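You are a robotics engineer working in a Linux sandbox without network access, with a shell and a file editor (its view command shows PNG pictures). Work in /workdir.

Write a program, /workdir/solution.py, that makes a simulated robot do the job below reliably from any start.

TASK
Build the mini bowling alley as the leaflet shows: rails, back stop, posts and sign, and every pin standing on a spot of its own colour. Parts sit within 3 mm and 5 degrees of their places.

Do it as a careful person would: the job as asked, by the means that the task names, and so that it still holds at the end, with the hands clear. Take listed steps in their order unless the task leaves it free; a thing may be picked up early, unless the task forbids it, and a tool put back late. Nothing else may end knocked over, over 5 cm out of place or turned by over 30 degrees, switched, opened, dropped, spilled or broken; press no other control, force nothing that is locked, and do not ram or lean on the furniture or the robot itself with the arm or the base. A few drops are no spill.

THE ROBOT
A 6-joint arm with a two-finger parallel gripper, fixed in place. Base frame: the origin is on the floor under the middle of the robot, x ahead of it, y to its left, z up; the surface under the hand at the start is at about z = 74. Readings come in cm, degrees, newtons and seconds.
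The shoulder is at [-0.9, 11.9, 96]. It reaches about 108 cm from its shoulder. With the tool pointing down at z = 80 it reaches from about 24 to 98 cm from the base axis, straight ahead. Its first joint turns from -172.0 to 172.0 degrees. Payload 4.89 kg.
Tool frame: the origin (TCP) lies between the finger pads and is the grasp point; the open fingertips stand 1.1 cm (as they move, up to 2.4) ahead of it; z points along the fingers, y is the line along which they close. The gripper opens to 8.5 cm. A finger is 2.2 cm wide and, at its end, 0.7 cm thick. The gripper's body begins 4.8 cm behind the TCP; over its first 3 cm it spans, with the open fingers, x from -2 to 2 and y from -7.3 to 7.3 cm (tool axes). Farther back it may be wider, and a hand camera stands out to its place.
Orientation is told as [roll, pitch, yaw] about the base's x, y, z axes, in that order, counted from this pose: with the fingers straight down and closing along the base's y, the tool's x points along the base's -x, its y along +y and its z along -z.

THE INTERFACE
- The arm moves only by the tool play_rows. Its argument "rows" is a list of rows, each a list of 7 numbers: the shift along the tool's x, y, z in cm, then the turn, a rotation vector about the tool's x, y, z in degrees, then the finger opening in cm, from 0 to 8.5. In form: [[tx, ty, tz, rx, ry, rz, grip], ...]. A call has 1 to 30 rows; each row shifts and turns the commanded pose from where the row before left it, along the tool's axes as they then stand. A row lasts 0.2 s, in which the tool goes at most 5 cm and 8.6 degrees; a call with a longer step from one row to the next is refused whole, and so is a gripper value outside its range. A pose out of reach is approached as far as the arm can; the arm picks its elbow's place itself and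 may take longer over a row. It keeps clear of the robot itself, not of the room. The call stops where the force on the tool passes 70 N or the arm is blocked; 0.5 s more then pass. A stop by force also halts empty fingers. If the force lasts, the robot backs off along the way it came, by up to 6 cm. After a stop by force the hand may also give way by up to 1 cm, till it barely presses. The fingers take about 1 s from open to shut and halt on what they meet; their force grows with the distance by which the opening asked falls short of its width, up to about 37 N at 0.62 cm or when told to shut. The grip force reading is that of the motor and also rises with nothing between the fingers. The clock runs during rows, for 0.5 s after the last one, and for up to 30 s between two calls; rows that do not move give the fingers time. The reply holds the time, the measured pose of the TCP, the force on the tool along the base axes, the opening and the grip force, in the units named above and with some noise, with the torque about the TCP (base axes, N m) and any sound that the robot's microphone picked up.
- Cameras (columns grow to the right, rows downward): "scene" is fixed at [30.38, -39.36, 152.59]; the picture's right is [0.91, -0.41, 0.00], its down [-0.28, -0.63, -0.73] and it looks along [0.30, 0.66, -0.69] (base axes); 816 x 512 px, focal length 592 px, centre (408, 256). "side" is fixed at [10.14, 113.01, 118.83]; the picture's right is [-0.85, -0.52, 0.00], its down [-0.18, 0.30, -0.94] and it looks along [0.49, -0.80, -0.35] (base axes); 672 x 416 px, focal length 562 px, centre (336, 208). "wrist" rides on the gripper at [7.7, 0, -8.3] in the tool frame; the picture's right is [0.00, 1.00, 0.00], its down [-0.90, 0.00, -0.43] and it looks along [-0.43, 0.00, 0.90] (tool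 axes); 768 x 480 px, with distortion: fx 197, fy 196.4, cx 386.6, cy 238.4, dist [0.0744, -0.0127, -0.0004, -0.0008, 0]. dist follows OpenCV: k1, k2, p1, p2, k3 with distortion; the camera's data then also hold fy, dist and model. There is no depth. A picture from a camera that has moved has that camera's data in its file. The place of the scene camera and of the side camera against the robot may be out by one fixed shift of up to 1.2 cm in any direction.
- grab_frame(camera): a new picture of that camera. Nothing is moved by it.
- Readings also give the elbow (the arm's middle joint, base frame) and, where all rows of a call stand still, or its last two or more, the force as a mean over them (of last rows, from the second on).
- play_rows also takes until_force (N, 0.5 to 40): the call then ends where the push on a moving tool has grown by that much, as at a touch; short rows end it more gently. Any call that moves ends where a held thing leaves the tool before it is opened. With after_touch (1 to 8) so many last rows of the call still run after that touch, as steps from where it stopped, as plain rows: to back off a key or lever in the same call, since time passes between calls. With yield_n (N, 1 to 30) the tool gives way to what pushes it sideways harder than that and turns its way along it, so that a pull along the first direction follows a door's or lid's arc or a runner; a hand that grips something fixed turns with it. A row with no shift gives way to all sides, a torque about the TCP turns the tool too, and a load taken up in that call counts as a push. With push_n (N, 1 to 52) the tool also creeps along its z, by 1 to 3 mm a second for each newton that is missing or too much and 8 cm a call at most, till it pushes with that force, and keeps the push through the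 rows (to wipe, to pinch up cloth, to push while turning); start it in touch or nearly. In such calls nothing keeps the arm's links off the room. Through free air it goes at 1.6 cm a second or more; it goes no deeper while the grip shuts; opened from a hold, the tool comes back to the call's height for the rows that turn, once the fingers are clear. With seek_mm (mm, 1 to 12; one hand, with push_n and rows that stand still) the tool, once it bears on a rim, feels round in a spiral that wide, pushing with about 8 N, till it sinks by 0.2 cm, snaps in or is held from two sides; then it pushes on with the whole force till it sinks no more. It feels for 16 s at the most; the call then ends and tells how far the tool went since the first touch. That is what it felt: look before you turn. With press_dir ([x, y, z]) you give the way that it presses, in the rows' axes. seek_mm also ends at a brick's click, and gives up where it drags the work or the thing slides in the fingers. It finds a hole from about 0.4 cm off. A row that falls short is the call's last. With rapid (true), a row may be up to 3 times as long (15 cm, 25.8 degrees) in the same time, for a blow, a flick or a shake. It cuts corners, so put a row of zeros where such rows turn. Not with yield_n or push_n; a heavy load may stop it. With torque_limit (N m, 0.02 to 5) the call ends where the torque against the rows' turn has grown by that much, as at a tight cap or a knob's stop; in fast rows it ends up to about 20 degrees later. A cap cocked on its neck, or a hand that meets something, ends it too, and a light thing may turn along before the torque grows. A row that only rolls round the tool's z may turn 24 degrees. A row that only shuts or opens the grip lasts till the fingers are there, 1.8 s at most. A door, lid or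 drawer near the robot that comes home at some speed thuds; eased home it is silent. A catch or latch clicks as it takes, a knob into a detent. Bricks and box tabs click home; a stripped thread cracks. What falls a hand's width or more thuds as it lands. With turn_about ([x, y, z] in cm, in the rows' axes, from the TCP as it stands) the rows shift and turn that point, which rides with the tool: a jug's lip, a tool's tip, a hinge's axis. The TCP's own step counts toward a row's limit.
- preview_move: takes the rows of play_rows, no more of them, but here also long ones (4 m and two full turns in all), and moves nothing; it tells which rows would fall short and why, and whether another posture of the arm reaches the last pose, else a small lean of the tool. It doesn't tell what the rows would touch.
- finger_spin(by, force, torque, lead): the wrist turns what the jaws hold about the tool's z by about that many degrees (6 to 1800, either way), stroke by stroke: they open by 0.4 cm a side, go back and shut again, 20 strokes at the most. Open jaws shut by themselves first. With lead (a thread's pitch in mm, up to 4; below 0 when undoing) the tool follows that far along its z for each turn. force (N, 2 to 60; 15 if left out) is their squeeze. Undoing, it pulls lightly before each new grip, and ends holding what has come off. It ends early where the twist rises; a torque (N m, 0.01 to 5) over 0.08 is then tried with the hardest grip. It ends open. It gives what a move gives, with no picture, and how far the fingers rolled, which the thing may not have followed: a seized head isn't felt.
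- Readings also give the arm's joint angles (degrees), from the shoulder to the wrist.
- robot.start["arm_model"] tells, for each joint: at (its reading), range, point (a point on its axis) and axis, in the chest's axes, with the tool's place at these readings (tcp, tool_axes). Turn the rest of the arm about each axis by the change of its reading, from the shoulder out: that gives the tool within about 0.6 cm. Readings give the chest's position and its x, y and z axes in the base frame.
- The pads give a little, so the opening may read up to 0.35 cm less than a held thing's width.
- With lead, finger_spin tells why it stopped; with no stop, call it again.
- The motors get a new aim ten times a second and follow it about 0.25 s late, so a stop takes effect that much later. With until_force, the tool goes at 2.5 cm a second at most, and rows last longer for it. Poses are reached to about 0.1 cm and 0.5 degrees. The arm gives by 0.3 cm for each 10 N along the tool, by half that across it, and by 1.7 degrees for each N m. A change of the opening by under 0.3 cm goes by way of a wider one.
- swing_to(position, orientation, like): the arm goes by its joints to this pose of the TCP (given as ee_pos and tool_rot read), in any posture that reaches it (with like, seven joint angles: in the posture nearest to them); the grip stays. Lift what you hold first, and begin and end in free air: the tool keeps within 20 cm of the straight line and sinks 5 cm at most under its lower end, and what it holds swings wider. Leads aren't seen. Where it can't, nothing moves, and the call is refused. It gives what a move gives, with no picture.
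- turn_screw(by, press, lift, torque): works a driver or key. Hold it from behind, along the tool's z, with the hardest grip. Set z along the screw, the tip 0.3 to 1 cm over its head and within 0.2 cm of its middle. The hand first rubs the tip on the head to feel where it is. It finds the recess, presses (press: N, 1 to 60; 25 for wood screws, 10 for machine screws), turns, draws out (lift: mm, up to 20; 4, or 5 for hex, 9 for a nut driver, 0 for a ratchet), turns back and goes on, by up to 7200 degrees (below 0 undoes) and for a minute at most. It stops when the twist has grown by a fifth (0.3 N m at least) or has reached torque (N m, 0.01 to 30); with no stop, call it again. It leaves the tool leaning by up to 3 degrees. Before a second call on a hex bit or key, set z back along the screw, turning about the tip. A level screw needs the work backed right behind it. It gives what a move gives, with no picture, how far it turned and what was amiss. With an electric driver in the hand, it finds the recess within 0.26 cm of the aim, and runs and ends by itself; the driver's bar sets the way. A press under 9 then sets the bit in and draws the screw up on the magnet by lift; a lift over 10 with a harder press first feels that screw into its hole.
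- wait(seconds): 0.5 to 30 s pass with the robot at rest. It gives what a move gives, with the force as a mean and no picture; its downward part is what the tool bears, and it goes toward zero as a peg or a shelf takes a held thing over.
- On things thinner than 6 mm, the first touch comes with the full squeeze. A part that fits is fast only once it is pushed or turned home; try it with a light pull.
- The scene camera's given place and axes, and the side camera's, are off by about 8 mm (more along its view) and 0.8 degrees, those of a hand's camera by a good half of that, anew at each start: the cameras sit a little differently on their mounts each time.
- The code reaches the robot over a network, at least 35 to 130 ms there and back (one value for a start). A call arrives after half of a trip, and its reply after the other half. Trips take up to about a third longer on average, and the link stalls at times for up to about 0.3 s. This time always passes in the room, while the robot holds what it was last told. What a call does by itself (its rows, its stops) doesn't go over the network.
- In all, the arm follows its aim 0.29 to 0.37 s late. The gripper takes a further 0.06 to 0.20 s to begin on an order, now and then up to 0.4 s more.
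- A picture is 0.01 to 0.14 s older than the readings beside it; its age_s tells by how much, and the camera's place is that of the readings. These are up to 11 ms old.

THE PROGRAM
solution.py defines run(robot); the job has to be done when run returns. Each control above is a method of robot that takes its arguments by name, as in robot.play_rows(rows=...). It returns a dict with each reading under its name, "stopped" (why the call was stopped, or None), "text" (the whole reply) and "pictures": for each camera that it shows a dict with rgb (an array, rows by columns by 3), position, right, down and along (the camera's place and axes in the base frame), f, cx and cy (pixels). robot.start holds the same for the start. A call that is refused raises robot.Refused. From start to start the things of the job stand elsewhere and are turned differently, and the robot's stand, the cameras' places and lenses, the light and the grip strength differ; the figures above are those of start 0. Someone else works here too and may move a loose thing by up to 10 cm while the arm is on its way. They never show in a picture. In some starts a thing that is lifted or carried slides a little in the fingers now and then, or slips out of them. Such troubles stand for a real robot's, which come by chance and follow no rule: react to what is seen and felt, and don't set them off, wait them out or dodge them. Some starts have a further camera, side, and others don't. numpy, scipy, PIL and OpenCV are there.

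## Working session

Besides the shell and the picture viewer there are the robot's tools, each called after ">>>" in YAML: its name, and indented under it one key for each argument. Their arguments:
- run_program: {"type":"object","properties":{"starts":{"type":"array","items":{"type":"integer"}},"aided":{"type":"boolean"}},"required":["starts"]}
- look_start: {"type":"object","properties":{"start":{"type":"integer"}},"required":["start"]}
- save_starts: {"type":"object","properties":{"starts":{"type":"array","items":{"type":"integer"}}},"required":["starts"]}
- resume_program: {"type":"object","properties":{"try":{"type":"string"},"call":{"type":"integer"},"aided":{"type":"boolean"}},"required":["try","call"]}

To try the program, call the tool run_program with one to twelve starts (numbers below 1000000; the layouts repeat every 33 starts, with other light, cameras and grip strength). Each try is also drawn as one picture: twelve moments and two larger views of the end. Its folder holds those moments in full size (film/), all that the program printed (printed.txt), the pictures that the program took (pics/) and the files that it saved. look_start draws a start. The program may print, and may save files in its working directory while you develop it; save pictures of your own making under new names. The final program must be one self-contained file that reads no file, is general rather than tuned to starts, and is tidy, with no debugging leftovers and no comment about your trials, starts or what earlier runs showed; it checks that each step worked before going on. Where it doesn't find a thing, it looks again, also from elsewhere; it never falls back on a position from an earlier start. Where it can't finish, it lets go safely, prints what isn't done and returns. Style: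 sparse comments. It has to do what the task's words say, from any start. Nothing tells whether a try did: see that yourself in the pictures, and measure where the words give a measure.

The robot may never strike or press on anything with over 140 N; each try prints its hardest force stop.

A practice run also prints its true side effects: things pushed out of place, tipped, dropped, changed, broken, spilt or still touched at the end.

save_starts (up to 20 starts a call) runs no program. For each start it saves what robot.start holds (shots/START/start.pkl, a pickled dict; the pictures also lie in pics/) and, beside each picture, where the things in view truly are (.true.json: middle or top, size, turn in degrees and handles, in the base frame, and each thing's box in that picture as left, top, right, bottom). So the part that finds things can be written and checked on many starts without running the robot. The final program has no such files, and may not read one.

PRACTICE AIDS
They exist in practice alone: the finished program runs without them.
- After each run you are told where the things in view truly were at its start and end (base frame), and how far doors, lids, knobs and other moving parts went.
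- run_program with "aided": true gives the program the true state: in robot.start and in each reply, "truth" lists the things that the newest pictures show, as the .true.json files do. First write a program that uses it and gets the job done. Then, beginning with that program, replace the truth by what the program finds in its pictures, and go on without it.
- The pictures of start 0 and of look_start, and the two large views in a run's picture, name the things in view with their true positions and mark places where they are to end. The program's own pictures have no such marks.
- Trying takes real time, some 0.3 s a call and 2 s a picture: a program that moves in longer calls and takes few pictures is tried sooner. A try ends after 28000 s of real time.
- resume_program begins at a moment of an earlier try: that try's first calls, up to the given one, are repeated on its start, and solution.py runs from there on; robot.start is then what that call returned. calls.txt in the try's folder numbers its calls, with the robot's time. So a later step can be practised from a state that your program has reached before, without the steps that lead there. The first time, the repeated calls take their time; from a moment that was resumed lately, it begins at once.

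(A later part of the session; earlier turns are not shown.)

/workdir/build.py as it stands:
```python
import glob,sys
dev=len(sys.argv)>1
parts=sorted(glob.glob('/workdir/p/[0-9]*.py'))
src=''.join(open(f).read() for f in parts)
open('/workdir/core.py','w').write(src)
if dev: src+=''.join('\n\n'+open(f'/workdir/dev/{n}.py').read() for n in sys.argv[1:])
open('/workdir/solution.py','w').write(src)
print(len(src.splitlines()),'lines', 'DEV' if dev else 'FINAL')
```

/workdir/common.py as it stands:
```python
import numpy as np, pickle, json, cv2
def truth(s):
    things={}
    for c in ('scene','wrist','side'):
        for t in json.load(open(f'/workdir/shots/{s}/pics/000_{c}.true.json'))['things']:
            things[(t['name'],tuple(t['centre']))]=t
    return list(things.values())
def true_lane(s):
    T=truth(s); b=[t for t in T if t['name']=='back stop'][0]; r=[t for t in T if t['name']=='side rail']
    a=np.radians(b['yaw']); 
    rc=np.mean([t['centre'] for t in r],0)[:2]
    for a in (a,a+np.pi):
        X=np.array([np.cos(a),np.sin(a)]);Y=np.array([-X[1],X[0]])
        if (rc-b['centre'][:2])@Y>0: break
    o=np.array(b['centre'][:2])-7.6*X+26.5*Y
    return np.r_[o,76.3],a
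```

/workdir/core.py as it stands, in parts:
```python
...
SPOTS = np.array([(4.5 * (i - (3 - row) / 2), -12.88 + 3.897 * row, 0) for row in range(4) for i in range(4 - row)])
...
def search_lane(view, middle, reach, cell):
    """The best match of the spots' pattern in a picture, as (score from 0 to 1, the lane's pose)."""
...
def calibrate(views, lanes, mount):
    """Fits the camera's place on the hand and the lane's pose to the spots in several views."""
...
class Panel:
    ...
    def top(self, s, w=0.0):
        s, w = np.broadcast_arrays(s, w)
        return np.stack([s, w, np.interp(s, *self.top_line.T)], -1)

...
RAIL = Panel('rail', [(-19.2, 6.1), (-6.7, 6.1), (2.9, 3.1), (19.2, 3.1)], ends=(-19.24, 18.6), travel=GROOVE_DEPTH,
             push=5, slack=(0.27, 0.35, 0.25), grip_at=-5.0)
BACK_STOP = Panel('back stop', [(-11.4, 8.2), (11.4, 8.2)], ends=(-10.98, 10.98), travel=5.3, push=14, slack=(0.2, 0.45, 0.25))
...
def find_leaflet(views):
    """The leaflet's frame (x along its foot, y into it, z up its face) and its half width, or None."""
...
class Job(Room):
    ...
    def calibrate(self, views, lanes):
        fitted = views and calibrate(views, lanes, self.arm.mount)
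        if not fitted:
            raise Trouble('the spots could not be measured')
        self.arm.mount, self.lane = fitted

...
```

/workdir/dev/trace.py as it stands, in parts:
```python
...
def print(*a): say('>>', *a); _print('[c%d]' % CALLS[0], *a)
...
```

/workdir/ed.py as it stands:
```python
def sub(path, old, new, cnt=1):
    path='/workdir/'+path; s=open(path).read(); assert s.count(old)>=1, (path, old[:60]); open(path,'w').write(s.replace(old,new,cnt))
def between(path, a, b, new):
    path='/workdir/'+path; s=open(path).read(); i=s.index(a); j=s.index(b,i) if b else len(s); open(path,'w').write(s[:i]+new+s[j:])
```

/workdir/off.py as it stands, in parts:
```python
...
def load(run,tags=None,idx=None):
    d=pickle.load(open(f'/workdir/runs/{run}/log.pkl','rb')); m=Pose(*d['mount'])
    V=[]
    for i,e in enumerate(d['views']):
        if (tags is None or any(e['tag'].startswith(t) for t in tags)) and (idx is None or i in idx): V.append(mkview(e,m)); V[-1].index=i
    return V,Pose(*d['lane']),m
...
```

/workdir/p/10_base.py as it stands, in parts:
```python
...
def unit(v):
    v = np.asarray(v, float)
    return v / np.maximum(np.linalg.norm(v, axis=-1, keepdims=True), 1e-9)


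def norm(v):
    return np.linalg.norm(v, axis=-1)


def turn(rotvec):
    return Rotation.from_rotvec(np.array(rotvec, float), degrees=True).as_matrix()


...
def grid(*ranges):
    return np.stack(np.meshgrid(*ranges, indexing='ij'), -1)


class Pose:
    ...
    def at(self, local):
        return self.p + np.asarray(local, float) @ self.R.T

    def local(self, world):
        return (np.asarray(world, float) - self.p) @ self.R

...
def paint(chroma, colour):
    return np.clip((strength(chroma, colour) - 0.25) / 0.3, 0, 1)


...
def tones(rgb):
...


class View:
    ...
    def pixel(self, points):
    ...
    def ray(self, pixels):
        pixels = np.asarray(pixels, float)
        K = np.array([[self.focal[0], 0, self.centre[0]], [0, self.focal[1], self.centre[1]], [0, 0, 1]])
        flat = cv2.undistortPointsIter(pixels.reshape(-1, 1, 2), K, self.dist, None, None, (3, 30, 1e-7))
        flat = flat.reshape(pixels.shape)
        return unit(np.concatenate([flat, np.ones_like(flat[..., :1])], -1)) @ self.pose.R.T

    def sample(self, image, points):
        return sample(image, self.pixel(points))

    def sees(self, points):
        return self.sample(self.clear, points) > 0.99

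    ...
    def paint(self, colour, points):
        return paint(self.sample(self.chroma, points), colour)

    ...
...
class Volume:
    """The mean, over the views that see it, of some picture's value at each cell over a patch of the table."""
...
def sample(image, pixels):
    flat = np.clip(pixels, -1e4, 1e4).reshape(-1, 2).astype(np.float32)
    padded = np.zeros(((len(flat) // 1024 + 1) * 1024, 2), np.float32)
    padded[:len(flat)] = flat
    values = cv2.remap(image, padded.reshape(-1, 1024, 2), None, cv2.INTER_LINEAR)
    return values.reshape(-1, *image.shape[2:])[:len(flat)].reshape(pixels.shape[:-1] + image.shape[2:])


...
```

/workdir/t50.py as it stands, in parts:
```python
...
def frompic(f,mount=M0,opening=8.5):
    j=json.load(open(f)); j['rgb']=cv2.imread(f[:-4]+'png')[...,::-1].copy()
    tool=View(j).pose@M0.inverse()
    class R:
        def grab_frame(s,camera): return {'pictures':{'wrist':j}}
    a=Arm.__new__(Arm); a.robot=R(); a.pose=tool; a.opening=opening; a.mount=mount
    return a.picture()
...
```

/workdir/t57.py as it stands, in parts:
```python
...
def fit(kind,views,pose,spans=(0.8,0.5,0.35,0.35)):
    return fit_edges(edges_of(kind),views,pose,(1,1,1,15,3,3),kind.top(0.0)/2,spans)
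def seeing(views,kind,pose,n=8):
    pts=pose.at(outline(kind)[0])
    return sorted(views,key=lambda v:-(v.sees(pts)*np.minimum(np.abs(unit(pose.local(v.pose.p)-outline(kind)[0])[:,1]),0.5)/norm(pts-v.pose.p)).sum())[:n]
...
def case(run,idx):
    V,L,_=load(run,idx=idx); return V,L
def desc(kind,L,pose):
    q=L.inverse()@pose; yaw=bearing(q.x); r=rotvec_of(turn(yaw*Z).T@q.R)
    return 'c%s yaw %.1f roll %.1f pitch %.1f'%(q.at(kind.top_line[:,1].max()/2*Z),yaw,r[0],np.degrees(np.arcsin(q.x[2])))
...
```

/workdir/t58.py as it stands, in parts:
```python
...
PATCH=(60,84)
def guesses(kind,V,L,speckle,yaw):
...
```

```bash
cd /workdir
python - <<'E'
from ed import sub as S, between as B
S('p/10_base.py','''class View:
    """A picture''','''def tones(rgb):
    """Brightness and two hues, scaled so that a faint change of hue counts."""
    red, green, blue = np.moveaxis(np.log(rgb + 12), -1, 0)
    return np.stack([(red + green + blue) / 3, red - blue, 2 * (red + blue - 2 * green)], -1)


class View:
    """A picture''')
S('p/10_base.py','''    def straight_map(self):''','''    def lines(self, direction):
        """Marks edges that run along this direction in space, faint ones too."""
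        rays = self.pose.p + self.ray(grid(*(np.linspace(0, side - 1, 25) for side in self.clear.shape))[..., ::-1])
        run = cv2.resize(unit(self.pixel(rays + 1e-3 * direction) - self.pixel(rays)).astype(np.float32), self.clear.shape[::-1])
        right, down = np.gradient(cv2.GaussianBlur(tones(self.rgb), (0, 0), 1.0), axis=(1, 0))
        along, total = (cv2.GaussianBlur(energy.sum(-1), (0, 0), 1.0)
                        for energy in ((right * run[..., :1] + down * run[..., 1:]) ** 2, right ** 2 + down ** 2))
        return np.maximum(total - 2 * along, 0) / (total + 6 * np.median(total))

    def straight_map(self):''')
E
python build.py log trace >/dev/null
cat > t59.py <<'E'
import t57
from t57 import *
def outline(kind):
    slots = {RAIL: [[(-17.6, 3.6), (-17.6, 5.7)]], BACK_STOP: [[(x, 0.4), (x, 2.5)] for x in (-9.8, 9.8)]}[kind]
    corners = np.r_[kind.top_line, [(kind.half, 0), (-kind.half, 0)], kind.top_line[:1]]
    out = []
    for a, b in [*zip(corners, corners[1:]), *np.array(slots)]:
        run = unit(b - a) * min(norm(b - a) - 0.6, 2.3)
        count = int(norm(b - a) / (3.5 if a[1] == b[1] else 1.4)) + 1
        out += [(middle, run) for middle in np.linspace(a + 0.7 * run, b - 0.7 * run, count)]
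    return np.insert(np.array(out), 1, 0, axis=-1).transpose(1, 0, 2)
t57.outline=outline
def cover(kind,views,pose):
    pts=pose.at(kind.top(np.linspace(2.5-kind.half,kind.half-2.5,14))[:,None]*np.array([[1,1,f] for f in (0.25,0.5,0.75)])).reshape(-1,3)
    hits=[]
    for v in views:
        ok=v.sees(pts); brown=v.paint('wood',pts)>0.5
        hits+=list((brown if kind is RAIL else ~brown&(v.sample(v.rgb,pts).max(-1)<np.median(v.rgb[::8,::8])))[ok])
    return np.mean(hits) if hits else 0
from t58 import guesses,PATCH
def refit(kind,V,p):
    vs=seeing(V,kind,p,6); Q,s=fit(kind,vs,p)
    if s>0.45:
        vs=seeing(V,kind,Q,6)
        Q,s=max((fit(kind,vs,Q@Pose(d*X)) for d in (0,-1.4,1.4)),key=lambda f:f[1])
    return Q,s,cover(kind,vs,Q)
if __name__=='__main__':
  fs=sorted(glob.glob('runs/025_start6/pics/*wrist.json'))
  for run,idx in (('026_start14',range(73,97)),('026_start14',range(33,57)),('026_start18',range(68,92)),('025_start6',None)):
    if idx: V,L=case(run,idx)
    else:
        o,a=true_lane(6); L=Pose(o,turn(np.degrees(a)*Z)); C=[frompic(f) for f in fs[1:7]]
        m,L=calibrate(C,[search_lane(v,L.at(SPOTS.mean(0)),16,0.25)[1] for v in C],M0); V=[frompic(f,m,2.0) for f in fs[34:58]]
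    speckle=Volume(V,View.speckle,L,PATCH)
    for kind,yaw in ((RAIL,90),(BACK_STOP,0)):
        t=time.time(); G=list(guesses(kind,V,L,speckle,yaw)); t1=time.time()
        R=[(*refit(kind,V,p),tag,sc,p) for tag,sc,p in G]
        print(run,kind.name,len(G),'%.0fs %.0fs'%(t1-t,time.time()-t1)); done=[]
        for Q,s,c,tag,sc,p in sorted(R,key=lambda r:-r[1]*r[2]):
            if len(done)<5 and all(norm(Q.at(3*Z)-d.at(3*Z))>0.6 for d in done): done.append(Q); print('   %.2f c%.2f'%(s,c),desc(kind,L,Q),'<-',tag,'%.2f'%sc,'x%d'%sum(norm(Q.at(3*Z)-r[0].at(3*Z))<0.3 for r in R))
E
python t59.py
```

```text
026_start14 rail 51 5s 17s
   0.91 c1.00 c[0.79 0.72 0.28] yaw 89.6 roll -92.2 pitch -0.3 <- L 0.40 x3
   0.88 c1.00 c[10.6   0.46  1.21] yaw 89.8 roll -38.6 pitch -0.5 <- S 0.59 x7
   0.69 c0.97 c[10.27 -0.94  1.68] yaw 91.4 roll -41.1 pitch 3.6 <- S 0.56 x1
   0.59 c0.96 c[ 9.67 -2.78  1.28] yaw 91.0 roll -24.6 pitch 2.3 <- S 0.41 x1
   0.62 c0.84 c[10.6   2.19  1.63] yaw 90.3 roll -38.7 pitch 3.4 <- S 0.57 x1
026_start14 back stop 51 3s 8s
   0.83 c0.87 c[  7.63 -26.54   2.82] yaw 0.3 roll 1.0 pitch -0.3 <- S 0.91 x4
   0.50 c0.99 c[  8.22 -24.35   3.61] yaw 0.1 roll 33.6 pitch -1.4 <- S 0.80 x1
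   0.49 c0.99 c[  8.81 -24.36   3.38] yaw 0.2 roll 34.3 pitch -3.4 <- S 0.93 x1
   0.43 c0.97 c[ 10.35 -24.37   3.1 ] yaw -0.8 roll 33.4 pitch -7.5 <- S 0.77 x1
   0.47 c0.83 c[  4.75 -23.97   5.98] yaw 0.0 roll 40.6 pitch -0.9 <- S 0.75 x1
026_start14 rail 51 5s 11s
   0.94 c1.00 c[18.6   0.09  1.84] yaw 90.0 roll 0.7 pitch 0.2 <- S 0.37 x6
   0.90 c1.00 c[0.81 0.72 0.2 ] yaw 89.6 roll -91.5 pitch -0.3 <- L 0.40 x2
   0.52 c0.85 c[6.97 0.64 0.01] yaw 89.8 roll -86.2 pitch 0.0 <- L 0.36 x1
   0.56 c0.76 c[18.08 -0.08  2.36] yaw 87.8 roll 70.8 pitch -1.5 <- S 0.42 x1
   0.50 c0.83 c[6.94 2.93 0.05] yaw -90.2 roll 84.4 pitch 0.1 <- L 0.37 x3
026_start14 back stop 51 2s 10s
   0.92 c1.00 c[  7.6  -26.51   2.76] yaw 0.3 roll 1.1 pitch -0.1 <- S 0.86 x4
   0.54 c0.96 c[  8.65 -24.28   3.3 ] yaw 0.2 roll 33.8 pitch -0.9 <- S 0.89 x1
   0.50 c0.95 c[  5.74 -28.25   4.92] yaw 1.1 roll 3.1 pitch -0.9 <- S 0.39 x1
   0.48 c0.89 c[  7.26 -24.17   3.93] yaw 0.1 roll 32.3 pitch -0.5 <- S 0.69 x1
   0.44 c0.99 c[ 10.87 -24.47   0.72] yaw 0.3 roll 47.6 pitch -1.5 <- S 0.43 x1
026_start18 rail 51 5s 13s
   1.00 c1.00 c[16.32  0.06  1.94] yaw 89.9 roll 43.7 pitch -0.1 <- L 0.43 x4
   0.67 c1.00 c[18.55 -0.06  1.97] yaw 87.1 roll 4.5 pitch -2.5 <- S 0.73 x3
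   0.60 c1.00 c[16.42  1.23  1.65] yaw 90.1 roll 48.9 pitch 0.5 <- S 0.44 x1
   0.60 c0.88 c[-6.32  2.66 -0.05] yaw -89.6 roll -90.7 pitch 0.3 <- L 0.37 x3
   0.52 c0.95 c[17.18 -0.04  0.33] yaw -90.5 roll -81.7 pitch 0.9 <- L 0.41 x1
026_start18 back stop 51 2s 9s
   0.97 c1.00 c[  6.15 -22.67   1.78] yaw -0.0 roll -41.1 pitch 0.3 <- S 0.79 x2
   0.66 c1.00 c[  7.8  -22.66   1.78] yaw 0.1 roll -41.5 pitch -0.1 <- S 0.69 x1
   0.55 c0.96 c[  1.62 -22.68   1.8 ] yaw 0.0 roll -41.5 pitch 0.2 <- S 0.70 x2
   0.61 c0.87 c[  2.31 -44.67  -1.14] yaw 0.6 roll -2.3 pitch 1.8 <- S 0.40 x1
   0.57 c0.90 c[  4.6  -20.98   5.6 ] yaw 0.6 roll 2.5 pitch -1.5 <- S 0.49 x1
025_start6 rail 51 4s 12s
   0.98 c1.00 c[18.57  0.08  1.97] yaw 89.7 roll 0.6 pitch -0.1 <- S 0.81 x7
   0.90 c0.87 c[10.88  0.    1.33] yaw 91.2 roll -59.8 pitch -1.9 <- S 0.57 x6
   0.67 c0.70 c[17.39  0.49  3.08] yaw 82.3 roll 84.7 pitch -6.7 <- S 0.58 x1
   0.43 c0.90 c[17.61 -0.01  3.46] yaw 91.4 roll -35.5 pitch -4.0 <- S 0.61 x1
   0.58 c0.65 c[ 9.   -7.34  1.5 ] yaw 85.8 roll -9.7 pitch 2.7 <- S 0.48 x2
025_start6 back stop 51 2s 8s
   0.90 c0.85 c[  7.64 -26.6    2.99] yaw -0.0 roll 0.2 pitch 0.2 <- S 0.86 x3
   0.67 c0.90 c[  6.82 -27.38   4.47] yaw 1.4 roll 1.6 pitch -2.8 <- S 0.79 x1
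   0.45 c0.89 c[  5.19 -24.33   3.73] yaw 0.3 roll 32.8 pitch 1.2 <- S 0.75 x1
   0.48 c0.84 c[  8.44 -24.34   3.39] yaw 0.2 roll 33.9 pitch -2.0 <- S 0.86 x1
   0.42 c0.85 c[  9.99 -24.38   2.92] yaw -0.1 roll 33.9 pitch -4.3 <- S 0.76 x1
```

```bash
cd /workdir && cat > t60.py <<'E'
from off import *
run='026_start18'; V,L,_=load(run,idx=range(6,30))
lf,half=find_leaflet(V)
xs,zs=np.arange(-22,22,0.03),np.arange(5,39,0.03)
P=lf.at(grid(xs,[0],zs)[:,0].transpose(1,0,2))
acc=np.zeros(P.shape); W=np.zeros(P.shape[:2])
for v in V:
    q=lf.local(v.pose.p); d=norm(P-v.pose.p); w=v.sees(P)*(np.abs(q[1])/d**2*30)**8
    acc+=v.sample(v.rgb,P)*w[...,None]; W+=w
im=(acc/np.maximum(W,1e-30)[...,None])[::-1,:,::-1]
cv2.imwrite('v/a.png',im if (lf.x@L.y)<0 else im[:,::-1])
E
python t60.py
```

```text
[ WARN:0@21.579] global loadsave.cpp:1063 imwrite_ Unsupported depth image for selected encoder is fallbacked to CV_8U.
```

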